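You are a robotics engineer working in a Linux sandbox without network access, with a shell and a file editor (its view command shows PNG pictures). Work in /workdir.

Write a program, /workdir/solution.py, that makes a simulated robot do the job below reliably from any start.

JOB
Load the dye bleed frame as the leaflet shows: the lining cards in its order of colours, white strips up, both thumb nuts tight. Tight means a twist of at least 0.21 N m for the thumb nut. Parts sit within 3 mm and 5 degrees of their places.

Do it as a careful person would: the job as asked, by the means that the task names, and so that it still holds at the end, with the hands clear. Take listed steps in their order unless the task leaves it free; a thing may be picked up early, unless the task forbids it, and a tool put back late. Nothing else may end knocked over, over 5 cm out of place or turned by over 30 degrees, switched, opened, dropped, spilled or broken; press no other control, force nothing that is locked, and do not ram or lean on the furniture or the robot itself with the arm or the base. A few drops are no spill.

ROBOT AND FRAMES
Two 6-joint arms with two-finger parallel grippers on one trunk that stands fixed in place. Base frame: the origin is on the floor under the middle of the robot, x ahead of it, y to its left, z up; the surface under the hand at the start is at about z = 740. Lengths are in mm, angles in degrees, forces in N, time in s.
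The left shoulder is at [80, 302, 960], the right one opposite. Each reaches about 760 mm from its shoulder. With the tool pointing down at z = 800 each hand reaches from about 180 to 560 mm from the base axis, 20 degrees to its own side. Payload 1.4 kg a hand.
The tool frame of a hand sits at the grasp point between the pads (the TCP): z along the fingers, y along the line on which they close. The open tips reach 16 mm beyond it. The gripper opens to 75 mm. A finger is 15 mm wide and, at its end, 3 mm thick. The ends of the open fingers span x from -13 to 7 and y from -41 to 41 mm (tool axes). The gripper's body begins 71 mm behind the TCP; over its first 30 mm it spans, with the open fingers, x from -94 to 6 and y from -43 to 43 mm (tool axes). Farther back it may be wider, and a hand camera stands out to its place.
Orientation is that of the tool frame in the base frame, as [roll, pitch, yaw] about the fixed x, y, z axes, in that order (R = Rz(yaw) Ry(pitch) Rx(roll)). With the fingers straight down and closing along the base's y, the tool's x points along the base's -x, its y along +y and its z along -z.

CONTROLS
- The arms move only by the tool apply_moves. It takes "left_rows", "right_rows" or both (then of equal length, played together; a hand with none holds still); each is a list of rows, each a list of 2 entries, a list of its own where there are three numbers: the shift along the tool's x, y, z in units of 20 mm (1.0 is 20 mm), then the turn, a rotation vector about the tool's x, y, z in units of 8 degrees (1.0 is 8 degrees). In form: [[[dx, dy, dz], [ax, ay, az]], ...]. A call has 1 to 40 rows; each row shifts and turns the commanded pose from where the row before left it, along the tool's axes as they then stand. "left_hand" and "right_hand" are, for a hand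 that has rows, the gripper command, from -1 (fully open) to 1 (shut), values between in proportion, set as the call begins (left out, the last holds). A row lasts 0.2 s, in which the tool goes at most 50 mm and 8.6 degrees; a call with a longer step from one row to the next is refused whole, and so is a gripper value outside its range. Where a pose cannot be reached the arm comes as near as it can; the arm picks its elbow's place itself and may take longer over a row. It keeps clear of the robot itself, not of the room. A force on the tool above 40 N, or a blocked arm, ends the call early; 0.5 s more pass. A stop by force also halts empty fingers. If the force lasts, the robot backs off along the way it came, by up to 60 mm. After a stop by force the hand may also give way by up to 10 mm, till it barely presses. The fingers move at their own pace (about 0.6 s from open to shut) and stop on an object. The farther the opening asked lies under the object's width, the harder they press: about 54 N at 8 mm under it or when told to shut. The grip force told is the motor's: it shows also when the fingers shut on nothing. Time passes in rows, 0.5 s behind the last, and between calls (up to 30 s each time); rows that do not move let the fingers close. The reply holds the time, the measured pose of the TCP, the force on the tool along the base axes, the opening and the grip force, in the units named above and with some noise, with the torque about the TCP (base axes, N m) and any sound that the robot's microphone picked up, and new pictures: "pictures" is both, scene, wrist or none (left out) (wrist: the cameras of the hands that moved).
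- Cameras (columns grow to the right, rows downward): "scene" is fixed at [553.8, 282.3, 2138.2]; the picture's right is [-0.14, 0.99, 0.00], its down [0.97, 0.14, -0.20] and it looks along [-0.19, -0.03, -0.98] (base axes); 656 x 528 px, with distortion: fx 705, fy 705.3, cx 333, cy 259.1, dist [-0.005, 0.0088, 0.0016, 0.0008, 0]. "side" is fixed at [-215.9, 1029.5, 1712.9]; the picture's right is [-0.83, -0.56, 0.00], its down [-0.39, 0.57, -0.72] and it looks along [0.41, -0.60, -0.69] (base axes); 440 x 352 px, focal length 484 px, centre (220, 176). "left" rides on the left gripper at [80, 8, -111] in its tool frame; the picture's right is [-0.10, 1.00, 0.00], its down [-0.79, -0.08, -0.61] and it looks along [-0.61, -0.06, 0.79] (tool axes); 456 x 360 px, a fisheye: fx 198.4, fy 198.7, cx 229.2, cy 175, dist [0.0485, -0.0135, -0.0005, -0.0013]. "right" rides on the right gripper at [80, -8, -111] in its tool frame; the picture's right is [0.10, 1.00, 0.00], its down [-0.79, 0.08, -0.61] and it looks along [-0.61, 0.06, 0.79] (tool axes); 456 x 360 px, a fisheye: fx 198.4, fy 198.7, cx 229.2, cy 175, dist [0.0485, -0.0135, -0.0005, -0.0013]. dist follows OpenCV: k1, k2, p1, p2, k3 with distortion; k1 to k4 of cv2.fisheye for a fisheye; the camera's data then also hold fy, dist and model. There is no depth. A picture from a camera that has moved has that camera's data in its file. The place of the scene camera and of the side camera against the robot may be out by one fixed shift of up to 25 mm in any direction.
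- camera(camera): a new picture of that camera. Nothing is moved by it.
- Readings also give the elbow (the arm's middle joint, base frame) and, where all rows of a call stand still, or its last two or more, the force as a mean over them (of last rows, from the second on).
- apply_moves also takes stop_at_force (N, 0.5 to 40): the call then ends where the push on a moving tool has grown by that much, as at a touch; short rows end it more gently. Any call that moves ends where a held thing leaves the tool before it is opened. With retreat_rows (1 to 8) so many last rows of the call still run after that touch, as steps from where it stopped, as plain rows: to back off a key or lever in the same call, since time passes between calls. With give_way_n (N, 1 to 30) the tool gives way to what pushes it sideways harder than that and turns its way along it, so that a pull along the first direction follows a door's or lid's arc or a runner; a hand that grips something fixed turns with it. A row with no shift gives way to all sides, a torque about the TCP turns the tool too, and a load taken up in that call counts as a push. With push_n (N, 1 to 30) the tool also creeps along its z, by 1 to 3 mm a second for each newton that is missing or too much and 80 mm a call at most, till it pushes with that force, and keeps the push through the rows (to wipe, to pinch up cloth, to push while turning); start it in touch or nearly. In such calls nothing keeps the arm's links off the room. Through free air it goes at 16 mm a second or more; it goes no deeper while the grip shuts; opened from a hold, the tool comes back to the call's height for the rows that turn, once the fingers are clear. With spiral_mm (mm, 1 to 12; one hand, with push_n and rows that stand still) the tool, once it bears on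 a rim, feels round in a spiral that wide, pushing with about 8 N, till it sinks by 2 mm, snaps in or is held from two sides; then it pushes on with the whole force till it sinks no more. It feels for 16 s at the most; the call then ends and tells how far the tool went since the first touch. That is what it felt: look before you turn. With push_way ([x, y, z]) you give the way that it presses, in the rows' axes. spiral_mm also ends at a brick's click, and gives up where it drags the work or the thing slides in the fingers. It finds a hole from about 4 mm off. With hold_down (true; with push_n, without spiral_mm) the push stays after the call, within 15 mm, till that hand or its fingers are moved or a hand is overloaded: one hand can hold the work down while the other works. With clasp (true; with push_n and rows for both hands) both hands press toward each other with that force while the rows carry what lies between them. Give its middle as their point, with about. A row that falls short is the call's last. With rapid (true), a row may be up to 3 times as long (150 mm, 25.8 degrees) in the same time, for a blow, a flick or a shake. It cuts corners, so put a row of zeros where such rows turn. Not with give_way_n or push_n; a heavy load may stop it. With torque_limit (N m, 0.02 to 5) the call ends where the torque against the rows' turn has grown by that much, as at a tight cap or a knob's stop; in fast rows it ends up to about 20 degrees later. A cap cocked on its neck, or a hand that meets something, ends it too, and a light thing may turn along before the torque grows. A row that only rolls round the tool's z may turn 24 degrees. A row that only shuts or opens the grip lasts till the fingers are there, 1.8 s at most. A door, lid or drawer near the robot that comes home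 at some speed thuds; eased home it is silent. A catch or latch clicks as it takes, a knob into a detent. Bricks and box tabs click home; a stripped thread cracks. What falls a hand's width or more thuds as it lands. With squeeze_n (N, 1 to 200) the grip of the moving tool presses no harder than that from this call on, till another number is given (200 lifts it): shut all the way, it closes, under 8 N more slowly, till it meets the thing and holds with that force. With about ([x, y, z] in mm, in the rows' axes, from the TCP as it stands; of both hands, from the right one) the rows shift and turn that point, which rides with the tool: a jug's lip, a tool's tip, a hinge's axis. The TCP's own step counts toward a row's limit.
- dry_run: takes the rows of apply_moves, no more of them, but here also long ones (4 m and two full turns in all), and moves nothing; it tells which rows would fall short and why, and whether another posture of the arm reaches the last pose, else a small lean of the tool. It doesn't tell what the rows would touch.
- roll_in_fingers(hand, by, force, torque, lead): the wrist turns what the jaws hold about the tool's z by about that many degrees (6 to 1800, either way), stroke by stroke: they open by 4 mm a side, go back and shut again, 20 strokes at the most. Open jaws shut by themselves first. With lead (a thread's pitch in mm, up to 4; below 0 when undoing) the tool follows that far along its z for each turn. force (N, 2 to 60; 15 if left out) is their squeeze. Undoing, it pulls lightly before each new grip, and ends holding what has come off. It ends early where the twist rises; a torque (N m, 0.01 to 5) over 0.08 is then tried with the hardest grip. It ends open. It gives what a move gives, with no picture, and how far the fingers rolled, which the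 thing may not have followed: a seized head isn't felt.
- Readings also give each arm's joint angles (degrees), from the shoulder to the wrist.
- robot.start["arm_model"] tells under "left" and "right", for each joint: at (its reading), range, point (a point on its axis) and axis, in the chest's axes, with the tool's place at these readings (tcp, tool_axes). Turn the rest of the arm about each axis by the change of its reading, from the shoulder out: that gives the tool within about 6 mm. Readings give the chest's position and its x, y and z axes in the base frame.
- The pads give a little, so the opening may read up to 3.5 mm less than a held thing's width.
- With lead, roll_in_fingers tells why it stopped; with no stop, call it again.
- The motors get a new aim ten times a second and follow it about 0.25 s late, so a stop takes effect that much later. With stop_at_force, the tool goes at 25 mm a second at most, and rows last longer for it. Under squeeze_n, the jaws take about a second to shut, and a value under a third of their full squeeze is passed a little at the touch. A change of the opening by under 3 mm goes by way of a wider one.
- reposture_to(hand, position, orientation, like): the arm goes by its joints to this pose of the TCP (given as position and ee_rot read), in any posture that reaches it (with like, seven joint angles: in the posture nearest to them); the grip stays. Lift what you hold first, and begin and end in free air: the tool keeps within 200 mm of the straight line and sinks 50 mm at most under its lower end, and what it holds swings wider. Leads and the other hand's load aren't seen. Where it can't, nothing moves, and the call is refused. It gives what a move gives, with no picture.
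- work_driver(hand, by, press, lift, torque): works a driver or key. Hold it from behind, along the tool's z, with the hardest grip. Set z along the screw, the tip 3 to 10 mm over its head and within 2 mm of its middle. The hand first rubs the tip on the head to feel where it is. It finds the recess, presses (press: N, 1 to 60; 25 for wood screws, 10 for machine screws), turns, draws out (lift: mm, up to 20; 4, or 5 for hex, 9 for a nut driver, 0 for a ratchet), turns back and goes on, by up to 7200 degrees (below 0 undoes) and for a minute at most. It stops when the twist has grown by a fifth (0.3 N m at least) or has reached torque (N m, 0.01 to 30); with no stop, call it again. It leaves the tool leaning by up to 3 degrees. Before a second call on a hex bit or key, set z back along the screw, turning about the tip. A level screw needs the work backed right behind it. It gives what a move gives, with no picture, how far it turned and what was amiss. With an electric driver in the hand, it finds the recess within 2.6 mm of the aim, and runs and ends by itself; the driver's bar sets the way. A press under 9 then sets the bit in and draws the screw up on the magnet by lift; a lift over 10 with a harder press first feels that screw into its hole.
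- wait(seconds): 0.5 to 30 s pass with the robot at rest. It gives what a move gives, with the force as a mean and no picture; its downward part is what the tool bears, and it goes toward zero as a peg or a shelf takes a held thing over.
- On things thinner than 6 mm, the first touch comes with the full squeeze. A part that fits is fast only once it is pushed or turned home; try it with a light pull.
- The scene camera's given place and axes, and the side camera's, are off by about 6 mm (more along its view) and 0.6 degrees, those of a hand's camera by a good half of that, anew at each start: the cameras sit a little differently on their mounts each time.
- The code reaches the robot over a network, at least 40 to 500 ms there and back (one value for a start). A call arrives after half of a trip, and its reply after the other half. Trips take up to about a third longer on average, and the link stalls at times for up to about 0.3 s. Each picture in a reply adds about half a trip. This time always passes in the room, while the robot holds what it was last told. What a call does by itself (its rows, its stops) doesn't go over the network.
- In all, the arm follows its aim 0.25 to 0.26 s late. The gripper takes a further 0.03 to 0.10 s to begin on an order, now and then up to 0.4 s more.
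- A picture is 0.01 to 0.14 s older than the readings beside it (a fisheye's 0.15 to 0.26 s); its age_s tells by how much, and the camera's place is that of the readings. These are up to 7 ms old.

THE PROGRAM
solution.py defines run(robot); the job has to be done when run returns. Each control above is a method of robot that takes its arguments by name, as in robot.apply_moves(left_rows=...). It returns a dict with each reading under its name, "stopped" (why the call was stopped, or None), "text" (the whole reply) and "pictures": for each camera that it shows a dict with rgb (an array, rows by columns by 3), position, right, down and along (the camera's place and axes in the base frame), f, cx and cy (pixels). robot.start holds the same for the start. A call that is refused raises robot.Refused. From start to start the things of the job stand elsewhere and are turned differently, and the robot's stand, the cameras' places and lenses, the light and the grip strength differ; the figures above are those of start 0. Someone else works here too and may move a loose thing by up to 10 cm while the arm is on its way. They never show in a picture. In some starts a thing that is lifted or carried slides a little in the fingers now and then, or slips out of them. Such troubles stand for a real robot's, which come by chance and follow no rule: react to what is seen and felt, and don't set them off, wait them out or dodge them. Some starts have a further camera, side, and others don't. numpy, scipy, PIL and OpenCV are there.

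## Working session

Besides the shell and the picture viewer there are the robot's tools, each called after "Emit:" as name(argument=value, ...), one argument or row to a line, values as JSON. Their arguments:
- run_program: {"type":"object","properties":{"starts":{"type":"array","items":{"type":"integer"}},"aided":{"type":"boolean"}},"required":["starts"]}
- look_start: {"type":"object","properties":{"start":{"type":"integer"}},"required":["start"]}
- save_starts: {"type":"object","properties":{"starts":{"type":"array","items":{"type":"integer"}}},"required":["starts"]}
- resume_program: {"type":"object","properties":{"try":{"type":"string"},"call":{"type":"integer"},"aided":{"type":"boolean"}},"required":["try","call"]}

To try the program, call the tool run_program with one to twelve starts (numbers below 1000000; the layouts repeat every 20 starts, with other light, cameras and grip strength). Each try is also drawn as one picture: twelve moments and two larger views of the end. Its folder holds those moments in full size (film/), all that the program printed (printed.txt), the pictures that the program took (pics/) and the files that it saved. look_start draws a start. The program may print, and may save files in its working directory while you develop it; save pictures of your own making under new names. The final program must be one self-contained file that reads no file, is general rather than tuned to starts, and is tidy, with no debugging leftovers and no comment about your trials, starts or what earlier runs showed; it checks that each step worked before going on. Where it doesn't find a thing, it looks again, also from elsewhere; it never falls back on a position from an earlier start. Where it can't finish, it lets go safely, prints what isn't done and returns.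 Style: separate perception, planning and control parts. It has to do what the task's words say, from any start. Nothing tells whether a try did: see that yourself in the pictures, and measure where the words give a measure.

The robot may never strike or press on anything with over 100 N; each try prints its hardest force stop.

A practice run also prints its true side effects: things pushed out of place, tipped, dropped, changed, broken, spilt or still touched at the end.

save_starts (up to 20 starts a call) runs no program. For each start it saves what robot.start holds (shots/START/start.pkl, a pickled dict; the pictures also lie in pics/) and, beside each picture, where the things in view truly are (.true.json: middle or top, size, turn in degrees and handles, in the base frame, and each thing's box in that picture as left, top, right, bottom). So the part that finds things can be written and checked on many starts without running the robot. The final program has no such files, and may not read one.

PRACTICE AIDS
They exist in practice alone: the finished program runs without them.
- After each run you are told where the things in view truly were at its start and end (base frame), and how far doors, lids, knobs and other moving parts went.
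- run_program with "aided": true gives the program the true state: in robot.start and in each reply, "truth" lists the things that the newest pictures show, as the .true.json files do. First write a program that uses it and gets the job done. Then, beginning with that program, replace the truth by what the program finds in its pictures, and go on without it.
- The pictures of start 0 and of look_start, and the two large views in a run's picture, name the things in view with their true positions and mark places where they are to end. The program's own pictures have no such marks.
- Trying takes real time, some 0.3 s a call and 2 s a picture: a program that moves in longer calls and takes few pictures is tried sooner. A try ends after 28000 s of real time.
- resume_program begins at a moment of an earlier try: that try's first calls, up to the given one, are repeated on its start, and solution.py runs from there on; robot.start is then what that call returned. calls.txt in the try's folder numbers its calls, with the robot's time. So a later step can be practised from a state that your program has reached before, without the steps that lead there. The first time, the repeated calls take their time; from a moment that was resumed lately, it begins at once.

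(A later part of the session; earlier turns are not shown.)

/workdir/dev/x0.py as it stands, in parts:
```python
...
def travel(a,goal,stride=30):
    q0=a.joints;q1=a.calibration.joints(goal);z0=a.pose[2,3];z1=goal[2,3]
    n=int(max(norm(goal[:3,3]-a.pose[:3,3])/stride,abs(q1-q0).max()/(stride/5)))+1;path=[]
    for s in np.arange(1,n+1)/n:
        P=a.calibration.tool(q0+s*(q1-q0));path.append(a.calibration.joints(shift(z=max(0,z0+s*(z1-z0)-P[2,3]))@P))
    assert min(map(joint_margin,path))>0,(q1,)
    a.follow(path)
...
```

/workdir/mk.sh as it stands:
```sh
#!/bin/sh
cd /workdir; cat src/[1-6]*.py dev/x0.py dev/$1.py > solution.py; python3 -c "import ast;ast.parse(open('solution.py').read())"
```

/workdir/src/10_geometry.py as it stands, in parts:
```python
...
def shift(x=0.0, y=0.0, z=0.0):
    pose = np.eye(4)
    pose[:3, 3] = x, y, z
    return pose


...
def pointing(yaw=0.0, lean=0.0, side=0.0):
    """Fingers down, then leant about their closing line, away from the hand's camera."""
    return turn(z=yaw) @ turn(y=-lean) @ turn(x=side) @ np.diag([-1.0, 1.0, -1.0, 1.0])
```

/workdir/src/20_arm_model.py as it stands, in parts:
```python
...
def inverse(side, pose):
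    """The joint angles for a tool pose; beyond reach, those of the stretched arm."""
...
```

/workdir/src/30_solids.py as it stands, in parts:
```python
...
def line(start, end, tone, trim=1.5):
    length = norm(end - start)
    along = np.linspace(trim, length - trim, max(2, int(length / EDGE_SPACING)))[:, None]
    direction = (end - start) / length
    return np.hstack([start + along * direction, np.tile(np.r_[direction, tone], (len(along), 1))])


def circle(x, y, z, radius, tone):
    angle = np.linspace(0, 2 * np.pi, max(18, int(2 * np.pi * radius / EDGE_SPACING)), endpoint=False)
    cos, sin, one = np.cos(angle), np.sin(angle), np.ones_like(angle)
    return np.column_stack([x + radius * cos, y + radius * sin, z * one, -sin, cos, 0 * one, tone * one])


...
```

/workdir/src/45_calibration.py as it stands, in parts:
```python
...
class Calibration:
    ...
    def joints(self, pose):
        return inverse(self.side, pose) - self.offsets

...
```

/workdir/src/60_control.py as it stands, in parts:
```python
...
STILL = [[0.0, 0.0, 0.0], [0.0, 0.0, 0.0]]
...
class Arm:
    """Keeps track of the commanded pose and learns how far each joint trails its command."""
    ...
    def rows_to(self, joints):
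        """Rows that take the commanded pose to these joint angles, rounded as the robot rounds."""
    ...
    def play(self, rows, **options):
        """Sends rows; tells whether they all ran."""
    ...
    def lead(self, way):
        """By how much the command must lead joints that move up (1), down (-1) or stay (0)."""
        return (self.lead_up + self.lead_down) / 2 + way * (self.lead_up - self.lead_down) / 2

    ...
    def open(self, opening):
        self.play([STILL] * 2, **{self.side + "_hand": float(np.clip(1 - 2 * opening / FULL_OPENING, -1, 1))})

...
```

```bash
cd /workdir; cat > dev/x2.py <<'E'
def run(robot):
    a=Arm(robot,'left');rng=np.random.default_rng(1);LOG=[]
    travel(a,shift(470,300,880)@pointing(0,20));q0=a.joints.copy()
    C=a.lead(np.zeros(6));W=a.lead(np.ones(6))-C
    def do(tag,cmds,hold=0):
        q=a.joints.copy();rows=[r for c in cmds for r in a.rows_to(c)]+[STILL]*hold;a.play(rows)
        a.joints=(a.joints+np.delete(a.reply['left_joint angles'],2))/2
        LOG.append((tag,q,np.array(cmds),a.joints.copy(),np.delete(a.reply['left_joint angles'],2),np.array(a.reply['left_position']),np.array(a.reply['left_ee_rot'])))
    for k in range(15): do('still',[inverse('left',a.aim)])
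    for k in range(130):
        sg=np.sign(q0+rng.normal(0,1,6)-a.joints);do('step',[a.joints+C+sg*(W+rng.uniform(-.15,.6,6)*[.7,1.3,1.3,1,1,1])])
    for k in range(130):
        sg=np.sign(q0+rng.normal(0,1,6)-a.joints);do('pulse',[a.joints+C+sg*(W*rng.uniform(1,3.5,6)),a.joints+C])
    pickle.dump(LOG,open('log.pkl','wb'));print('\n'*1500)
E
./mk.sh x2
```

```text
(no output)
```

Emit:
run_program(
  starts=[0,3],
)

```text
start 0: the program ran to its end; ended at 251 s after 276 calls; force stops 0; side effects: none; picture: runs/011_start0/film.png
truly, at the start (base frame, mm): frame base middle [488.0, 318.0, 783.0], turned -13.0 degrees; red lining card middle [415.0, -114.0, 753.0], turned -87.0 degrees; acrylic plate middle [337.0, 470.0, 755.0], turned -69.0 degrees; green lining card middle [309.0, -9.0, 753.0], turned -87.0 degrees; acrylic plate middle [298.0, 573.0, 755.0], turned -69.0 degrees; yellow lining card middle [409.0, -4.0, 753.0], turned -87.0 degrees; acrylic plate middle [431.0, 506.0, 755.0], turned -69.0 degrees; acrylic plate middle [524.0, 541.0, 755.0], turned -69.0 degrees; purple lining card middle [315.0, -119.0, 753.0], turned -87.0 degrees; guide pin middle [322.0, 250.0, 774.0], turned -94.0 degrees; guide pin middle [320.0, 206.0, 774.0], turned -94.0 degrees; guide pin middle [317.0, 162.0, 774.0], turned -94.0 degrees; acrylic plate middle [392.0, 609.0, 755.0], turned -69.0 degrees; guide pin middle [314.0, 118.0, 774.0], turned -94.0 degrees; brass washer middle [273.0, 217.0, 753.0], turned -94.0 degrees; brass washer middle [270.0, 157.0, 753.0], turned -94.0 degrees
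truly, at the end (base frame, mm): frame base middle [488.0, 318.0, 783.0], turned -13.0 degrees; red lining card middle [415.0, -114.0, 753.0], turned -87.0 degrees; acrylic plate middle [337.0, 470.0, 755.0], turned -69.0 degrees; green lining card middle [309.0, -9.0, 753.0], turned -87.0 degrees; acrylic plate middle [298.0, 573.0, 755.0], turned -69.0 degrees; yellow lining card middle [409.0, -4.0, 753.0], turned -87.0 degrees; acrylic plate middle [431.0, 506.0, 755.0], turned -69.0 degrees; acrylic plate middle [524.0, 541.0, 755.0], turned -69.0 degrees; purple lining card middle [315.0, -119.0, 753.0], turned -87.0 degrees; guide pin middle [322.0, 250.0, 774.0], turned -94.0 degrees; guide pin middle [320.0, 206.0, 774.0], turned -94.0 degrees; guide pin middle [317.0, 162.0, 774.0], turned -94.0 degrees; acrylic plate middle [392.0, 609.0, 755.0], turned -69.0 degrees; guide pin middle [314.0, 118.0, 774.0], turned -94.0 degrees; brass washer middle [273.0, 217.0, 753.0], turned -94.0 degrees; brass washer middle [270.0, 157.0, 753.0], turned -94.0 degrees

start 3: the program ran to its end; ended at 285 s after 276 calls; force stops 0; side effects: none; picture: runs/011_start3/film.png
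truly, at the start (base frame, mm): frame base middle [516.0, 321.0, 783.0], turned 104.0 degrees; red lining card middle [477.0, -133.0, 753.0], turned -93.0 degrees; acrylic plate middle [367.0, 543.0, 755.0], turned -103.0 degrees; green lining card middle [384.0, -17.0, 753.0], turned -93.0 degrees; acrylic plate middle [392.0, 650.0, 755.0], turned -103.0 degrees; yellow lining card middle [484.0, -23.0, 753.0], turned -93.0 degrees; acrylic plate middle [465.0, 520.0, 755.0], turned -103.0 degrees; acrylic plate middle [562.0, 498.0, 755.0], turned -103.0 degrees; purple lining card middle [377.0, -127.0, 753.0], turned -93.0 degrees; guide pin middle [400.0, 331.0, 774.0], turned -89.0 degrees; guide pin middle [401.0, 287.0, 774.0], turned -89.0 degrees; guide pin middle [401.0, 243.0, 774.0], turned -89.0 degrees; acrylic plate middle [490.0, 627.0, 755.0], turned -103.0 degrees; guide pin middle [402.0, 199.0, 774.0], turned -89.0 degrees; brass washer middle [354.0, 294.0, 753.0], turned -89.0 degrees; brass washer middle [355.0, 234.0, 753.0], turned -89.0 degrees
truly, at the end (base frame, mm): frame base middle [516.0, 321.0, 783.0], turned 104.0 degrees; red lining card middle [477.0, -133.0, 753.0], turned -93.0 degrees; acrylic plate middle [367.0, 543.0, 755.0], turned -103.0 degrees; green lining card middle [384.0, -17.0, 753.0], turned -93.0 degrees; acrylic plate middle [392.0, 650.0, 755.0], turned -103.0 degrees; yellow lining card middle [484.0, -23.0, 753.0], turned -93.0 degrees; acrylic plate middle [465.0, 520.0, 755.0], turned -103.0 degrees; acrylic plate middle [562.0, 498.0, 755.0], turned -103.0 degrees; purple lining card middle [377.0, -127.0, 753.0], turned -93.0 degrees; guide pin middle [400.0, 331.0, 774.0], turned -89.0 degrees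; guide pin middle [401.0, 287.0, 774.0], turned -89.0 degrees; guide pin middle [401.0, 243.0, 774.0], turned -89.0 degrees; acrylic plate middle [490.0, 627.0, 755.0], turned -103.0 degrees; guide pin middle [402.0, 199.0, 774.0], turned -89.0 degrees; brass washer middle [354.0, 294.0, 753.0], turned -89.0 degrees; brass washer middle [355.0, 234.0, 753.0], turned -89.0 degrees
```

```bash
cd /workdir; cat > dev/p1.py <<'E'
import pickle,numpy as np,cv2,sys,glob
np.set_printoptions(precision=3,suppress=True,linewidth=200)
im=np.full((6*200,1600,3),255,np.uint8)
for r,f in enumerate(sorted(glob.glob('/workdir/runs/011*/log.pkl'))):
    L=pickle.load(open(f,'rb'))
    S=[l for l in L if l[0]=='still'];print('noise',np.std([l[3] for l in S],0),np.std([l[4] for l in S],0),np.std([l[5] for l in S],0),np.std([l[6]%360 for l in S],0))
    for m,tag in enumerate(('step','pulse')):
        x0=200+400*(2*m+r)
        for j in range(6):
            y0=100+200*j;sx=190/([.75,1.8,1.5,1,1,1][j] if m==0 else [.8,3,2,1.2,1,1][j])
            cv2.line(im,(x0-195,y0),(x0+195,y0),(0,0,0));cv2.line(im,(x0,y0-95),(x0,y0+95),(0,0,0))
            for t in np.arange(-3,3.1,.5):
                if abs(t*sx)<195: cv2.line(im,(int(x0+t*sx),y0-4),(int(x0+t*sx),y0+4),(0,0,0))
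            for t in(-.5,.5): cv2.line(im,(x0-195,int(y0+t*110)),(x0+195,int(y0+t*110)),(200,200,200))
            for l in L:
                if l[0]==tag: cv2.circle(im,(int(x0+(l[2][0][j]-l[1][j])*sx),int(y0-(l[3][j]-l[1][j])*110)),2,(0,0,255),-1)
cv2.imwrite('/workdir/tmp/a.png',im)
E
python3 dev/p1.py
```

```text
noise [0.029 0.052 0.052 0.01  0.002 0.006] [0.05  0.05  0.044 0.    0.    0.   ] [0.258 0.095 0.122] [0. 0. 0.]
noise [0.007 0.032 0.06  0.017 0.024 0.023] [0.    0.044 0.05  0.    0.    0.047] [0.327 0.115 0.175] [0.04  0.047 0.04 ]
```

View /workdir/tmp/a.png

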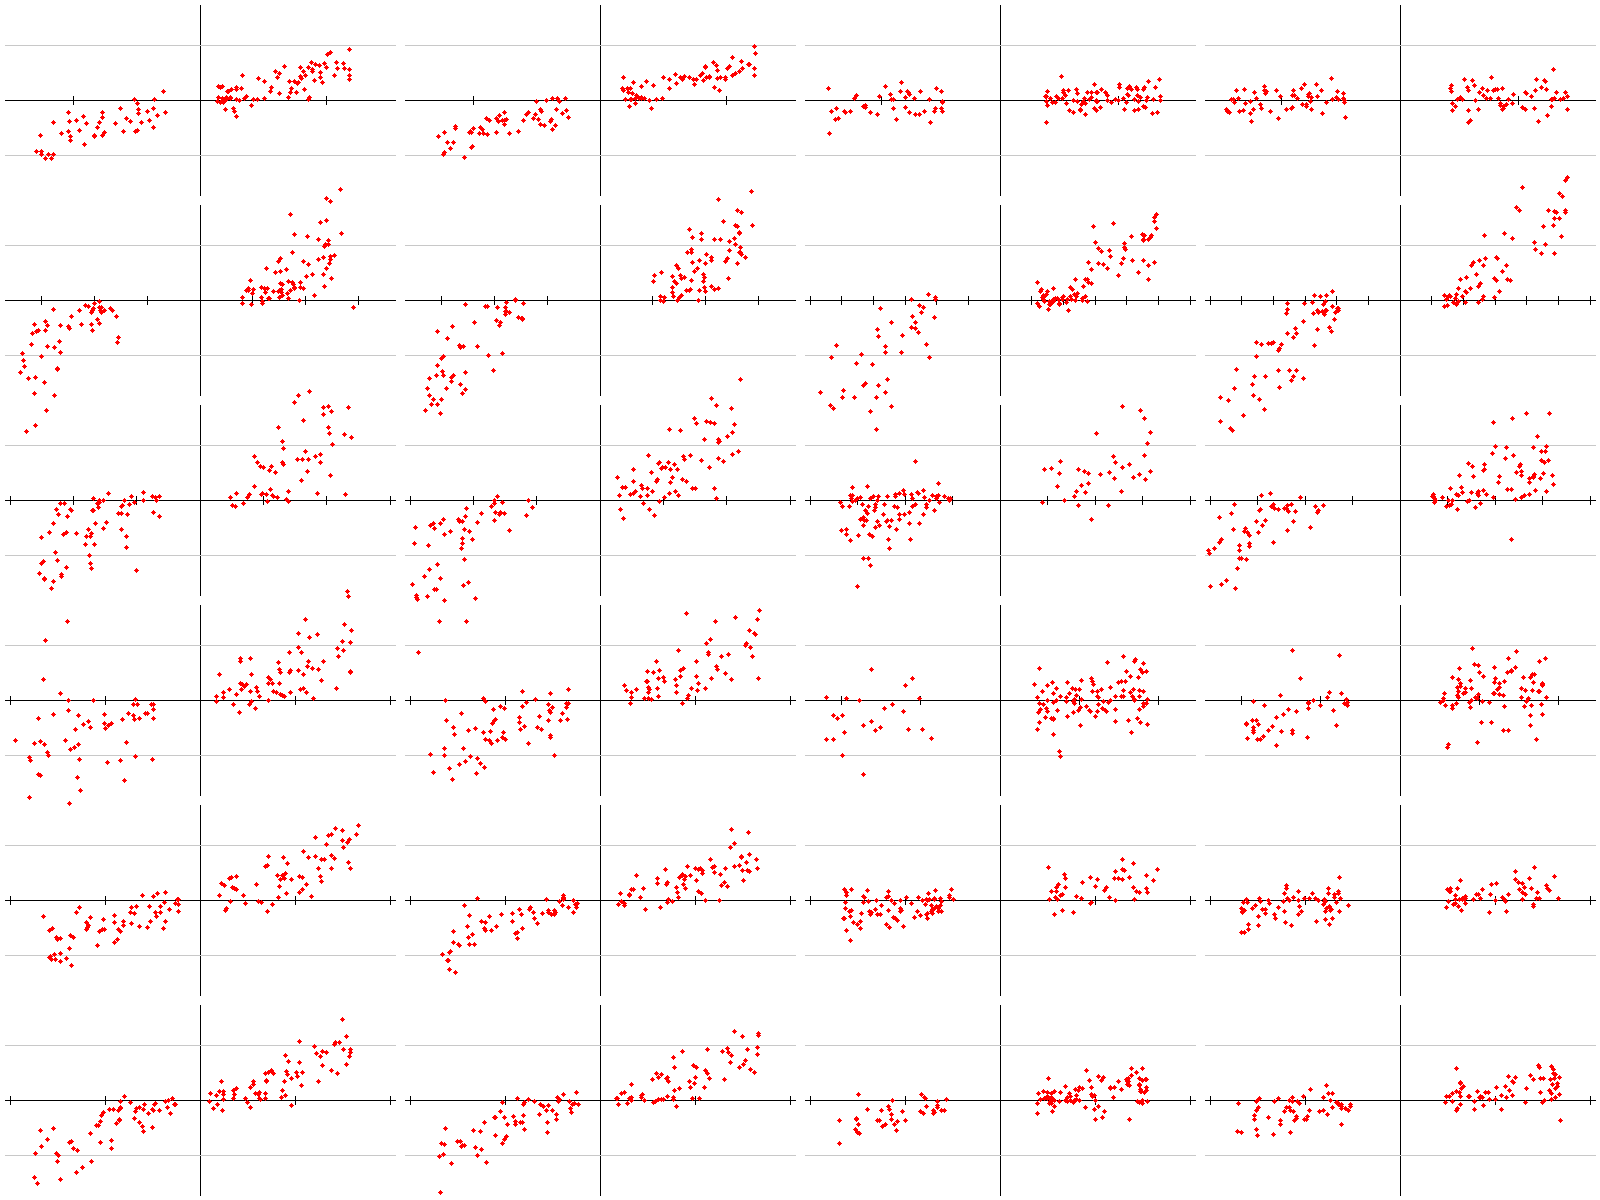

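```bash
cd /workdir; cat > dev/p2.py <<'E'
import pickle,numpy as np,glob
from scipy.optimize import least_squares
np.set_printoptions(precision=2,suppress=True,linewidth=200)
for f in sorted(glob.glob('/workdir/runs/011*/log.pkl')):
    L=pickle.load(open(f,'rb'));I=[i for i,l in enumerate(L) if l[0]=='step']
    want=np.array([L[i][2][0]-L[i][1] for i in I]);got=np.array([L[i][3]-L[i][1] for i in I]);dc=np.array([L[i][2][0]-L[i-1][2][0] for i in I]);q=np.array([L[i][3] for i in I])
    R=[]
    for j in range(6):
        def f0(x): return np.maximum(want[:,j]-x[0],0)+np.minimum(want[:,j]-x[1],0)-got[:,j]
        r=least_squares(f0,[.3,-.3]);R.append(r.fun)
        X=np.c_[dc,np.delete(got,j,1),want[:,j],q[:,j]-q[:,j].mean(),np.ones(len(I))];c=np.linalg.lstsq(X,r.fun,rcond=None)[0]
        print(j,r.x,'sd %.3f -> %.3f'%(r.fun.std(),(r.fun-X@c).std()),c)
    print(np.corrcoef(R))
    k=np.argsort(-abs(R[3]))[:5]
    for i in k: print(want[i],got[i],dc[i])
E
python3 dev/p2.py
```

```text
0 [ 0.21 -0.15] sd 0.098 -> 0.079 [-0.19 -0.   -0.01 -0.01  0.09  0.01 -0.02 -0.    0.01 -0.24 -0.07  0.25 -0.01 -0.02]
1 [ 0.68 -0.95] sd 0.202 -> 0.164 [ 0.08  0.1  -0.02  0.   -0.01  0.06 -0.09  0.15 -0.03  0.08 -0.15 -0.1  -0.06 -0.  ]
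2 [ 0.37 -0.61] sd 0.265 -> 0.206 [ 0.1  -0.01 -0.01 -0.23 -0.05  0.09 -0.12  0.06  0.54  0.   -0.17  0.04 -0.14  0.02]
3 [ 0.24 -0.26] sd 0.209 -> 0.160 [ 0.08  0.05 -0.04  0.01 -0.06  0.03 -0.09 -0.11  0.22  0.14 -0.07  0.02 -0.09 -0.01]
4 [ 0.26 -0.28] sd 0.134 -> 0.114 [ 0.2  -0.01  0.02  0.   -0.11  0.11 -0.4   0.02  0.   -0.01 -0.25  0.12 -0.02  0.  ]
5 [ 0.25 -0.24] sd 0.120 -> 0.104 [ 0.07  0.01  0.    0.03  0.09 -0.11 -0.24 -0.05 -0.03 -0.05 -0.12  0.14 -0.03 -0.  ]
[[ 1.    0.06  0.09 -0.18  0.51  0.31]
 [ 0.06  1.   -0.35  0.39  0.05  0.06]
 [ 0.09 -0.35  1.   -0.63  0.02  0.  ]
 [-0.18  0.39 -0.63  1.   -0.02  0.  ]
 [ 0.51  0.05  0.02 -0.02  1.    0.37]
 [ 0.31  0.06  0.    0.    0.37  1.  ]]
[ 0.43  1.08  1.22 -0.4   0.54  0.12] [ 0.3   0.04  1.75 -0.73  0.44  0.  ] [ 0.55  1.81  1.88 -0.51  0.79  0.08]
[ 0.5   0.79  0.78 -0.25  0.66  0.45] [ 0.42  0.04  0.95 -0.54  0.37  0.16] [0.47 0.57 0.91 0.11 0.8  0.42]
[ 0.47 -0.85 -1.24 -0.73  0.14 -0.76] [ 0.2  -0.08 -1.63  0.06 -0.08 -0.48] [ 0.44  0.18 -1.37 -0.58  0.04 -0.9 ]
[-0.18 -1.35 -1.07 -0.69  0.78  0.07] [-0.08 -0.62 -0.04 -0.94  0.34 -0.08] [-0.16 -0.38 -0.18 -0.73  0.84  0.45]
[-0.39  0.83 -0.56 -0.63 -0.73 -0.18] [-0.16  0.06 -0.04 -0.82 -0.35 -0.01] [-0.67  1.77  0.37 -0.48 -1.18 -0.09]
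0 [ 0.2  -0.16] sd 0.088 -> 0.077 [-0.18 -0.01  0.02 -0.01  0.05  0.01  0.01 -0.04 -0.01 -0.11 -0.03  0.22 -0.06 -0.01]
1 [ 0.67 -0.79] sd 0.192 -> 0.136 [ 0.03  0.13 -0.01  0.08 -0.02 -0.01 -0.01  0.07 -0.21 -0.02  0.01 -0.11 -0.05  0.01]
2 [ 0.34 -0.69] sd 0.233 -> 0.174 [ 0.06  0.    0.05 -0.23 -0.03  0.07 -0.18  0.11  0.47  0.1  -0.11 -0.02 -0.11 -0.01]
3 [ 0.21 -0.29] sd 0.176 -> 0.152 [ 0.09  0.04 -0.03  0.05  0.02 -0.02 -0.17 -0.11  0.17 -0.06 -0.02 -0.01 -0.05  0.02]
4 [ 0.34 -0.31] sd 0.121 -> 0.102 [ 0.14 -0.02  0.03 -0.01 -0.13 -0.   -0.25  0.   -0.05 -0.03 -0.    0.15  0.01 -0.  ]
5 [ 0.29 -0.29] sd 0.119 -> 0.110 [ 0.08  0.01  0.01  0.01  0.03 -0.09 -0.21 -0.03  0.01  0.01 -0.06  0.09 -0.01  0.  ]
[[ 1.    0.01  0.14 -0.03  0.29  0.23]
 [ 0.01  1.   -0.39  0.44 -0.    0.08]
 [ 0.14 -0.39  1.   -0.52 -0.03 -0.03]
 [-0.03  0.44 -0.52  1.    0.04 -0.02]
 [ 0.29 -0.   -0.03  0.04  1.    0.16]
 [ 0.23  0.08 -0.03 -0.02  0.16  1.  ]]
[ 0.46 -1.54  0.24  0.45  0.15  0.5 ] [ 0.31 -0.29  0.05  0.79  0.04  0.21] [ 0.39 -2.21 -0.01  0.77  0.1   0.07]
[-0.28  1.17 -1.05 -0.81 -0.64  0.39] [-0.12  0.71 -1.11 -0.    0.01  0.08] [-0.31  1.91 -1.62 -0.96 -0.53  0.3 ]
[ 0.43  1.09  0.39 -0.24  0.11 -0.14] [ 0.21  0.1   0.41 -0.5  -0.01 -0.04] [ 0.16  1.93  0.01  0.29 -0.29 -0.5 ]
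[ 0.14  1.33 -1.12  0.83  0.41  0.22] [ 0.05  0.43 -0.17  0.2   0.02  0.04] [ 0.29  2.2  -1.31  1.18 -0.03  0.25]
[ 0.12  0.99  0.74 -0.26  0.69 -0.27] [ 0.1   0.2   0.74 -0.34  0.48 -0.05] [ 0.39  0.05  1.48  0.12  1.03 -0.12]
```

```bash
cd /workdir && ls -la . src dev && wc -l src/*.py dev/*.py && cat mk.sh && cat src/10_geometry.py src/20_arm_model.py src/30_solids.py
```

```text
.:
total 76
drwxr-xr-x  9 agent agent  4096 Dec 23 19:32 .
drwxr-xr-x 22 root  root   4096 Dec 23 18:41 ..
drwxr-xr-x  2 agent agent  4096 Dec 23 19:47 dev
-rwxr-xr-x  1 agent agent   138 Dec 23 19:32 mk.sh
drwxr-xr-x  2 agent agent  4096 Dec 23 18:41 pics
drwxr-xr-x 14 agent agent  4096 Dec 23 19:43 runs
drwxr-xr-x 42 agent agent  4096 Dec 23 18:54 shots
-rw-r--r--  1 agent agent 35566 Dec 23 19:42 solution.py
drwxr-xr-x  2 agent agent  4096 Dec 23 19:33 src
drwxr-xr-x  3 agent agent  4096 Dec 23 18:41 start0
drwxr-xr-x  2 agent agent  4096 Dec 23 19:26 tmp

dev:
total 124
drwxr-xr-x 2 agent agent 4096 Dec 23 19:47 .
drwxr-xr-x 9 agent agent 4096 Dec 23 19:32 ..
-rw-r--r-- 1 agent agent 1658 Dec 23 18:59 an1.py
-rw-r--r-- 1 agent agent 1480 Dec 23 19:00 an2.py
-rw-r--r-- 1 agent agent 4001 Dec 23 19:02 an3.py
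-rw-r--r-- 1 agent agent 2502 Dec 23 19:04 an4.py
-rw-r--r-- 1 agent agent 2316 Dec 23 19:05 an5.py
-rw-r--r-- 1 agent agent 1077 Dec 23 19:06 an6.py
-rw-r--r-- 1 agent agent 1074 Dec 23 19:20 an7.py
-rw-r--r-- 1 agent agent 1491 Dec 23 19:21 an8.py
-rw-r--r-- 1 agent agent 2437 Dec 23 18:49 base0.py
-rw-r--r-- 1 agent agent 1372 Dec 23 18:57 cam0.py
-rw-r--r-- 1 agent agent 1664 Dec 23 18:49 e1.py
-rw-r--r-- 1 agent agent 2281 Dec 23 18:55 e2.py
-rw-r--r-- 1 agent agent 1898 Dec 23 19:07 e3.py
-rw-r--r-- 1 agent agent 2041 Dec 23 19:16 e4.py
-rw-r--r-- 1 agent agent 3570 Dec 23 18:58 fit0.py
-rw-r--r-- 1 agent agent 1048 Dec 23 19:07 kin1.py
-rw-r--r-- 1 agent agent 1163 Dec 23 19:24 lib.py
-rw-r--r-- 1 agent agent  891 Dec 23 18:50 mont.py
-rw-r--r-- 1 agent agent 1128 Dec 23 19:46 p1.py
-rw-r--r-- 1 agent agent  927 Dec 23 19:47 p2.py
-rw-r--r-- 1 agent agent  888 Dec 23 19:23 t1.py
-rw-r--r-- 1 agent agent  410 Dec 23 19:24 t2.py
-rw-r--r-- 1 agent agent 2351 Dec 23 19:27 t3.py
-rw-r--r-- 1 agent agent 2745 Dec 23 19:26 t4.py
-rw-r--r-- 1 agent agent 1732 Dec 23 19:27 t5.py
-rw-r--r-- 1 agent agent 1360 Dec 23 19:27 t6.py
-rw-r--r-- 1 agent agent 2440 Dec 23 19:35 x0.py
-rw-r--r-- 1 agent agent 2595 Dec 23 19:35 x1.py
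-rw-r--r-- 1 agent agent  965 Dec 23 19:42 x2.py

src:
total 52
drwxr-xr-x 2 agent agent 4096 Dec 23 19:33 .
drwxr-xr-x 9 agent agent 4096 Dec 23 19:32 ..
-rw-r--r-- 1 agent agent 1995 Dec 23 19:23 10_geometry.py
-rw-r--r-- 1 agent agent 3652 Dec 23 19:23 20_arm_model.py
-rw-r--r-- 1 agent agent 5211 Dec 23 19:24 30_solids.py
-rw-r--r-- 1 agent agent 2742 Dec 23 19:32 35_kit.py
-rw-r--r-- 1 agent agent 9316 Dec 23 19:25 40_edges.py
-rw-r--r-- 1 agent agent 2671 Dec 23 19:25 45_calibration.py
-rw-r--r-- 1 agent agent 6574 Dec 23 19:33 60_control.py
   77 src/10_geometry.py
   77 src/20_arm_model.py
  119 src/30_solids.py
   46 src/35_kit.py
  185 src/40_edges.py
   57 src/45_calibration.py
  141 src/60_control.py
   26 dev/an1.py
   26 dev/an2.py
   73 dev/an3.py
   42 dev/an4.py
   40 dev/an5.py
   21 dev/an6.py
   18 dev/an7.py
   22 dev/an8.py
   47 dev/base0.py
   28 dev/cam0.py
   30 dev/e1.py
   35 dev/e2.py
   34 dev/e3.py
   42 dev/e4.py
   71 dev/fit0.py
   24 dev/kin1.py
   18 dev/lib.py
   16 dev/mont.py
   17 dev/p1.py
   15 dev/p2.py
   13 dev/t1.py
    8 dev/t2.py
   35 dev/t3.py
   40 dev/t4.py
   23 dev/t5.py
   17 dev/t6.py
   43 dev/x0.py
   37 dev/x1.py
   14 dev/x2.py
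 1577 total
#!/bin/sh
cd /workdir; cat src/[1-6]*.py dev/x0.py dev/$1.py > solution.py; python3 -c "import ast;ast.parse(open('solution.py').read())"
import itertools

import cv2
import numpy as np
from scipy.optimize import least_squares
from scipy.spatial.transform import Rotation

# ======================================================================================
# Geometry. A pose is a 4 x 4 matrix; lengths are in mm and angles in degrees.
# ======================================================================================

BENCH = 740.0
UP = np.array([0.0, 0.0, 1.0])
inv = np.linalg.inv
norm = np.linalg.norm


def shift(x=0.0, y=0.0, z=0.0):
    pose = np.eye(4)
    pose[:3, 3] = x, y, z
    return pose


def turn(x=0.0, y=0.0, z=0.0):
    """The turn by a rotation vector."""
    pose = np.eye(4)
    pose[:3, :3] = cv2.Rodrigues(np.radians([x, y, z]))[0]
    return pose


def motion(step):
    """The pose for six numbers: a shift and a rotation vector."""
    return shift(*step[:3]) @ turn(*step[3:])


def as_step(pose):
    return np.r_[pose[:3, 3], Rotation.from_matrix(pose[:3, :3]).as_rotvec(degrees=True)]


def lying(x, y, yaw=0.0, height=0.0):
    """The pose of a level thing at some height over the bench."""
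    return shift(x, y, BENCH + height) @ turn(z=yaw)


def apply(pose, points):
    return np.asarray(points, float) @ pose[:3, :3].T + pose[:3, 3]


def yaw_of(pose):
    return np.degrees(np.arctan2(pose[1, 0], pose[0, 0]))


def tilt_of(pose):
    return np.degrees(np.arccos(np.clip(pose[2, 2], -1, 1)))


def height_of(pose):
    return pose[2, 3] - BENCH


def levelled(pose, height=None):
    return lying(pose[0, 3], pose[1, 3], yaw_of(pose), height_of(pose) if height is None else height)


def wrap(angle, period=360.0):
    return (angle + period / 2) % period - period / 2


def unit(vector):
    return vector / (norm(vector, axis=-1, keepdims=True) + 1e-12)


def pointing(yaw=0.0, lean=0.0, side=0.0):
    """Fingers down, then leant about their closing line, away from the hand's camera."""
    return turn(z=yaw) @ turn(y=-lean) @ turn(x=side) @ np.diag([-1.0, 1.0, -1.0, 1.0])


# ======================================================================================
# The robot's build. The right arm is the mirror image of the left one.
# ======================================================================================

MIRROR = np.diag([1.0, -1.0, 1.0, 1.0])
JOINT_LOW = np.array([-148.0, -88.0, 2.0, -88.0, 2.0, -118.0])
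JOINT_HIGH = np.array([173.0, 118.0, 175.0, 88.0, 178.0, 118.0])
SHOULDER = np.array([60.0, 300.0, 960.0])
SHOULDER_OFFSET, UPPER_ARM, FOREARM, FOREARM_BEND, WRIST_LINK = 20.0, 264.0, 252.24, 13.76, 74.0
WRIST_IN_TOOL = np.array([-44.0, 0.0, -166.3])
HAND_AXES = turn(y=90)
FULL_OPENING = 75.0

# A finger's outline as its camera sees it: x, distance outside the pad, z (tool axes).
FINGER_OUTLINE = np.array([[8.86, 19.85, -49.0], [8.49, 6.32, -15.58], [7.48, 2.15, 12.81],
                           [6.67, -0.46, 12.98], [-4.8, -0.39, 13.37], [-21.52, -0.28, -7.0],
                           [-42.71, 1.36, -30.0]])
FINGER_ROOT = np.array([[-70.0, 2.0, -50.0], [-40.0, 0.0, -75.0], [9.0, 25.0, -75.0]])


def mirrored(side, pose):
    return pose if side == "left" else MIRROR @ pose @ MIRROR


def camera_mount(side):
    """The hand camera's nominal pose in the tool frame."""
    mount = shift(80.5, 7.9, -111.5) @ turn(-28.44, -31.39, 91.77)
    return mount if side == "left" else MIRROR @ mount @ np.diag([-1.0, 1.0, 1.0, 1.0])


def forward(side, joints):
    """The tool's pose for six joint angles."""
    pan, lift, elbow, pitch, swing, roll = joints
    pose = (shift(*SHOULDER) @ turn(z=-pan) @ shift(x=SHOULDER_OFFSET) @ turn(y=lift)
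            @ shift(z=UPPER_ARM) @ turn(y=elbow - FOREARM_BEND) @ shift(z=FOREARM)
            @ turn(y=pitch + FOREARM_BEND - 90) @ shift(x=WRIST_LINK) @ turn(z=swing - 90)
            @ turn(x=-roll) @ HAND_AXES @ shift(*-WRIST_IN_TOOL))
    return mirrored(side, pose)


def inverse(side, pose):
    """The joint angles for a tool pose; beyond reach, those of the stretched arm."""
    pose = mirrored(side, pose)
    wrist = apply(pose, WRIST_IN_TOOL) - SHOULDER
    azimuth = np.degrees(np.arctan2(wrist[1], wrist[0]))
    in_plane = turn(z=-azimuth) @ pose
    along = in_plane[:3, 2]
    swing = np.degrees(np.arcsin(np.clip(along[1], -1, 1)))
    dip = np.arctan2(-along[2], along[0])
    rest = turn(z=-swing) @ turn(y=-np.degrees(dip)) @ in_plane @ HAND_AXES.T
    roll = -np.degrees(np.arctan2(rest[2, 1], rest[1, 1]))
    out = np.hypot(wrist[0], wrist[1]) - SHOULDER_OFFSET - WRIST_LINK * np.cos(dip)
    up = wrist[2] + WRIST_LINK * np.sin(dip)
    bend = np.arccos(np.clip((out ** 2 + up ** 2 - UPPER_ARM ** 2 - FOREARM ** 2)
                             / (2 * UPPER_ARM * FOREARM), -1, 1))
    lift = np.degrees(np.arctan2(out, up)
                      - np.arctan2(FOREARM * np.sin(bend), UPPER_ARM + FOREARM * np.cos(bend)))
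    elbow = np.degrees(bend) + FOREARM_BEND
    return np.array([-azimuth, lift, elbow, np.degrees(dip) - lift - elbow + 90, swing + 90, roll])


def joint_margin(joints):
    """How far the arm is from its joints' stops and from being stretched out (degrees)."""
    stretch = (joints[2] - FOREARM_BEND - 14.0) / 2
    return min(stretch, np.min(joints - JOINT_LOW), np.min(JOINT_HIGH - joints))


def joint_effects(side, joints, point):
    """Shift of a point that rides with the tool, and the tool's turn, per degree of each joint."""
    pose = forward(side, joints)
    columns = []
    for step in 0.01 * np.eye(6):
        change = forward(side, joints + step) @ inv(pose)
        columns.append(np.r_[apply(change, point) - point, as_step(change)[3:]] / 0.01)
    return np.array(columns).T


# ======================================================================================
# Solids, of which the things of the kit are modelled. An outline is a list of rows
# (point, direction, tone); seen from the eye, the solid lies to the left of the direction,
# and the tone tells whether it is lighter (1) or darker (-1) than what is beside it.
# ======================================================================================

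EDGE_SPACING = 2.0


def line(start, end, tone, trim=1.5):
    length = norm(end - start)
    along = np.linspace(trim, length - trim, max(2, int(length / EDGE_SPACING)))[:, None]
    direction = (end - start) / length
    return np.hstack([start + along * direction, np.tile(np.r_[direction, tone], (len(along), 1))])


def circle(x, y, z, radius, tone):
    angle = np.linspace(0, 2 * np.pi, max(18, int(2 * np.pi * radius / EDGE_SPACING)), endpoint=False)
    cos, sin, one = np.cos(angle), np.sin(angle), np.ones_like(angle)
    return np.column_stack([x + radius * cos, y + radius * sin, z * one, -sin, cos, 0 * one, tone * one])


def reversed_outline(outline):
    return outline * [1, 1, 1, -1, -1, -1, 1]


NO_OUTLINE = np.zeros((0, 7))


class Block:
    """A box. Of its edges, "top" traces the upper rim, "all" also the silhouette below it."""

    def __init__(self, length, width, bottom, top, x=0.0, y=0.0, traced="top", tone=0):
        self.low = np.array([x - length / 2, y - width / 2, bottom])
        self.high = np.array([x + length / 2, y + width / 2, top])
        self.traced, self.tone = traced, tone
        self.planes = np.vstack([np.c_[np.eye(3), self.high], np.c_[-np.eye(3), -self.low]])

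    def outline(self, eye):
        if not self.traced:
            return NO_OUTLINE
        (x0, y0, z0), (x1, y1, z1) = self.low, self.high
        rim = np.array([[x1, y0, z1], [x1, y1, z1], [x0, y1, z1], [x0, y0, z1]])
        facing = [eye[0] > x1, eye[1] > y1, eye[0] < x0, eye[1] < y0]
        drop = (z1 - z0) * UP
        edges = []
        for start, end, side_shows in zip(rim, np.roll(rim, -1, axis=0), facing):
            edges.append(line(start, end, 0 if side_shows else self.tone))
            if side_shows and self.traced == "all":
                edges.append(line(start - drop, end - drop, self.tone))
        return np.vstack(edges)


class Rod:
    """An upright cylinder. Its "sides" and its rims at "top" and "bottom" can be traced."""

    def __init__(self, radius, bottom, top, x=0.0, y=0.0, traced=("sides",), tone=0, chamfer=0.0):
        self.radius, self.bottom, self.top = radius, bottom, top
        self.centre = np.array([x, y])
        self.traced, self.tone, self.chamfer = traced, tone, chamfer
        angle = np.radians(np.arange(0, 360, 30))
        normals = np.c_[np.cos(angle), np.sin(angle)]
        self.planes = np.vstack([np.c_[normals, 0 * angle, normals @ self.centre + radius * np.cos(np.pi / 12)],
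                                 [0, 0, 1, top - chamfer], [0, 0, -1, -bottom - chamfer]])

    def outline(self, eye):
        edges = [NO_OUTLINE]
        to_eye = eye[:2] - self.centre
        distance = max(norm(to_eye), self.radius + 1e-3)
        low, high = self.bottom + self.chamfer, self.top - self.chamfer
        if "sides" in self.traced:
            inward = self.radius / distance
            across = np.array([-to_eye[1], to_eye[0]]) * np.sqrt(1 - inward ** 2)
            for sign, start, end in ((1, low, high), (-1, high, low)):
                foot = self.centre + (to_eye * inward + sign * across) * inward
                edges.append(line(np.r_[foot, start], np.r_[foot, end], self.tone))
        for name, z in (("top", high), ("bottom", low)):
            if name in self.traced:
                rim = circle(*self.centre, z, self.radius, self.tone)
                near = (rim[:, :2] - self.centre) @ to_eye > self.radius ** 2
                if name == "top":
                    rim[near, 6] = 0
                    edges.append(rim[~near] if self.chamfer else rim)
                else:
                    edges.append(rim[near])
        return np.vstack(edges)


class Mark:
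    """A circle on a face: the mouth of a hole or the rim of a bush."""

    planes = None

    def __init__(self, radius, z, x=0.0, y=0.0, tone=-1):
        self.rim = circle(x, y, z, radius, tone)

    def outline(self, eye):
        return self.rim


def hides(solid, eye, points, margin):
    """Which points the solid, grown by the margin, hides from the eye (all in its frame)."""
    if solid.planes is None:
        return np.zeros(len(points), bool)
    normals, limits = solid.planes[:, :3], solid.planes[:, 3] + margin
    rate = (points - eye) @ normals.T
    crossing = (limits - normals @ eye) / np.where(np.abs(rate) < 1e-9, 1e-9, rate)
    enter = np.where(rate <= -1e-9, crossing, 0.0).max(axis=1)
    leave = np.where(rate > -1e-9, crossing, 1.0).min(axis=1)
    return enter < np.minimum(leave, 1.0)


def gap_to(solid, points):
    """A lower bound of the distance from each point to the solid; negative inside it."""
    if solid.planes is None:
        return np.full(len(points), np.inf)
    return (points @ solid.planes[:, :3].T - solid.planes[:, 3]).max(axis=1)
```

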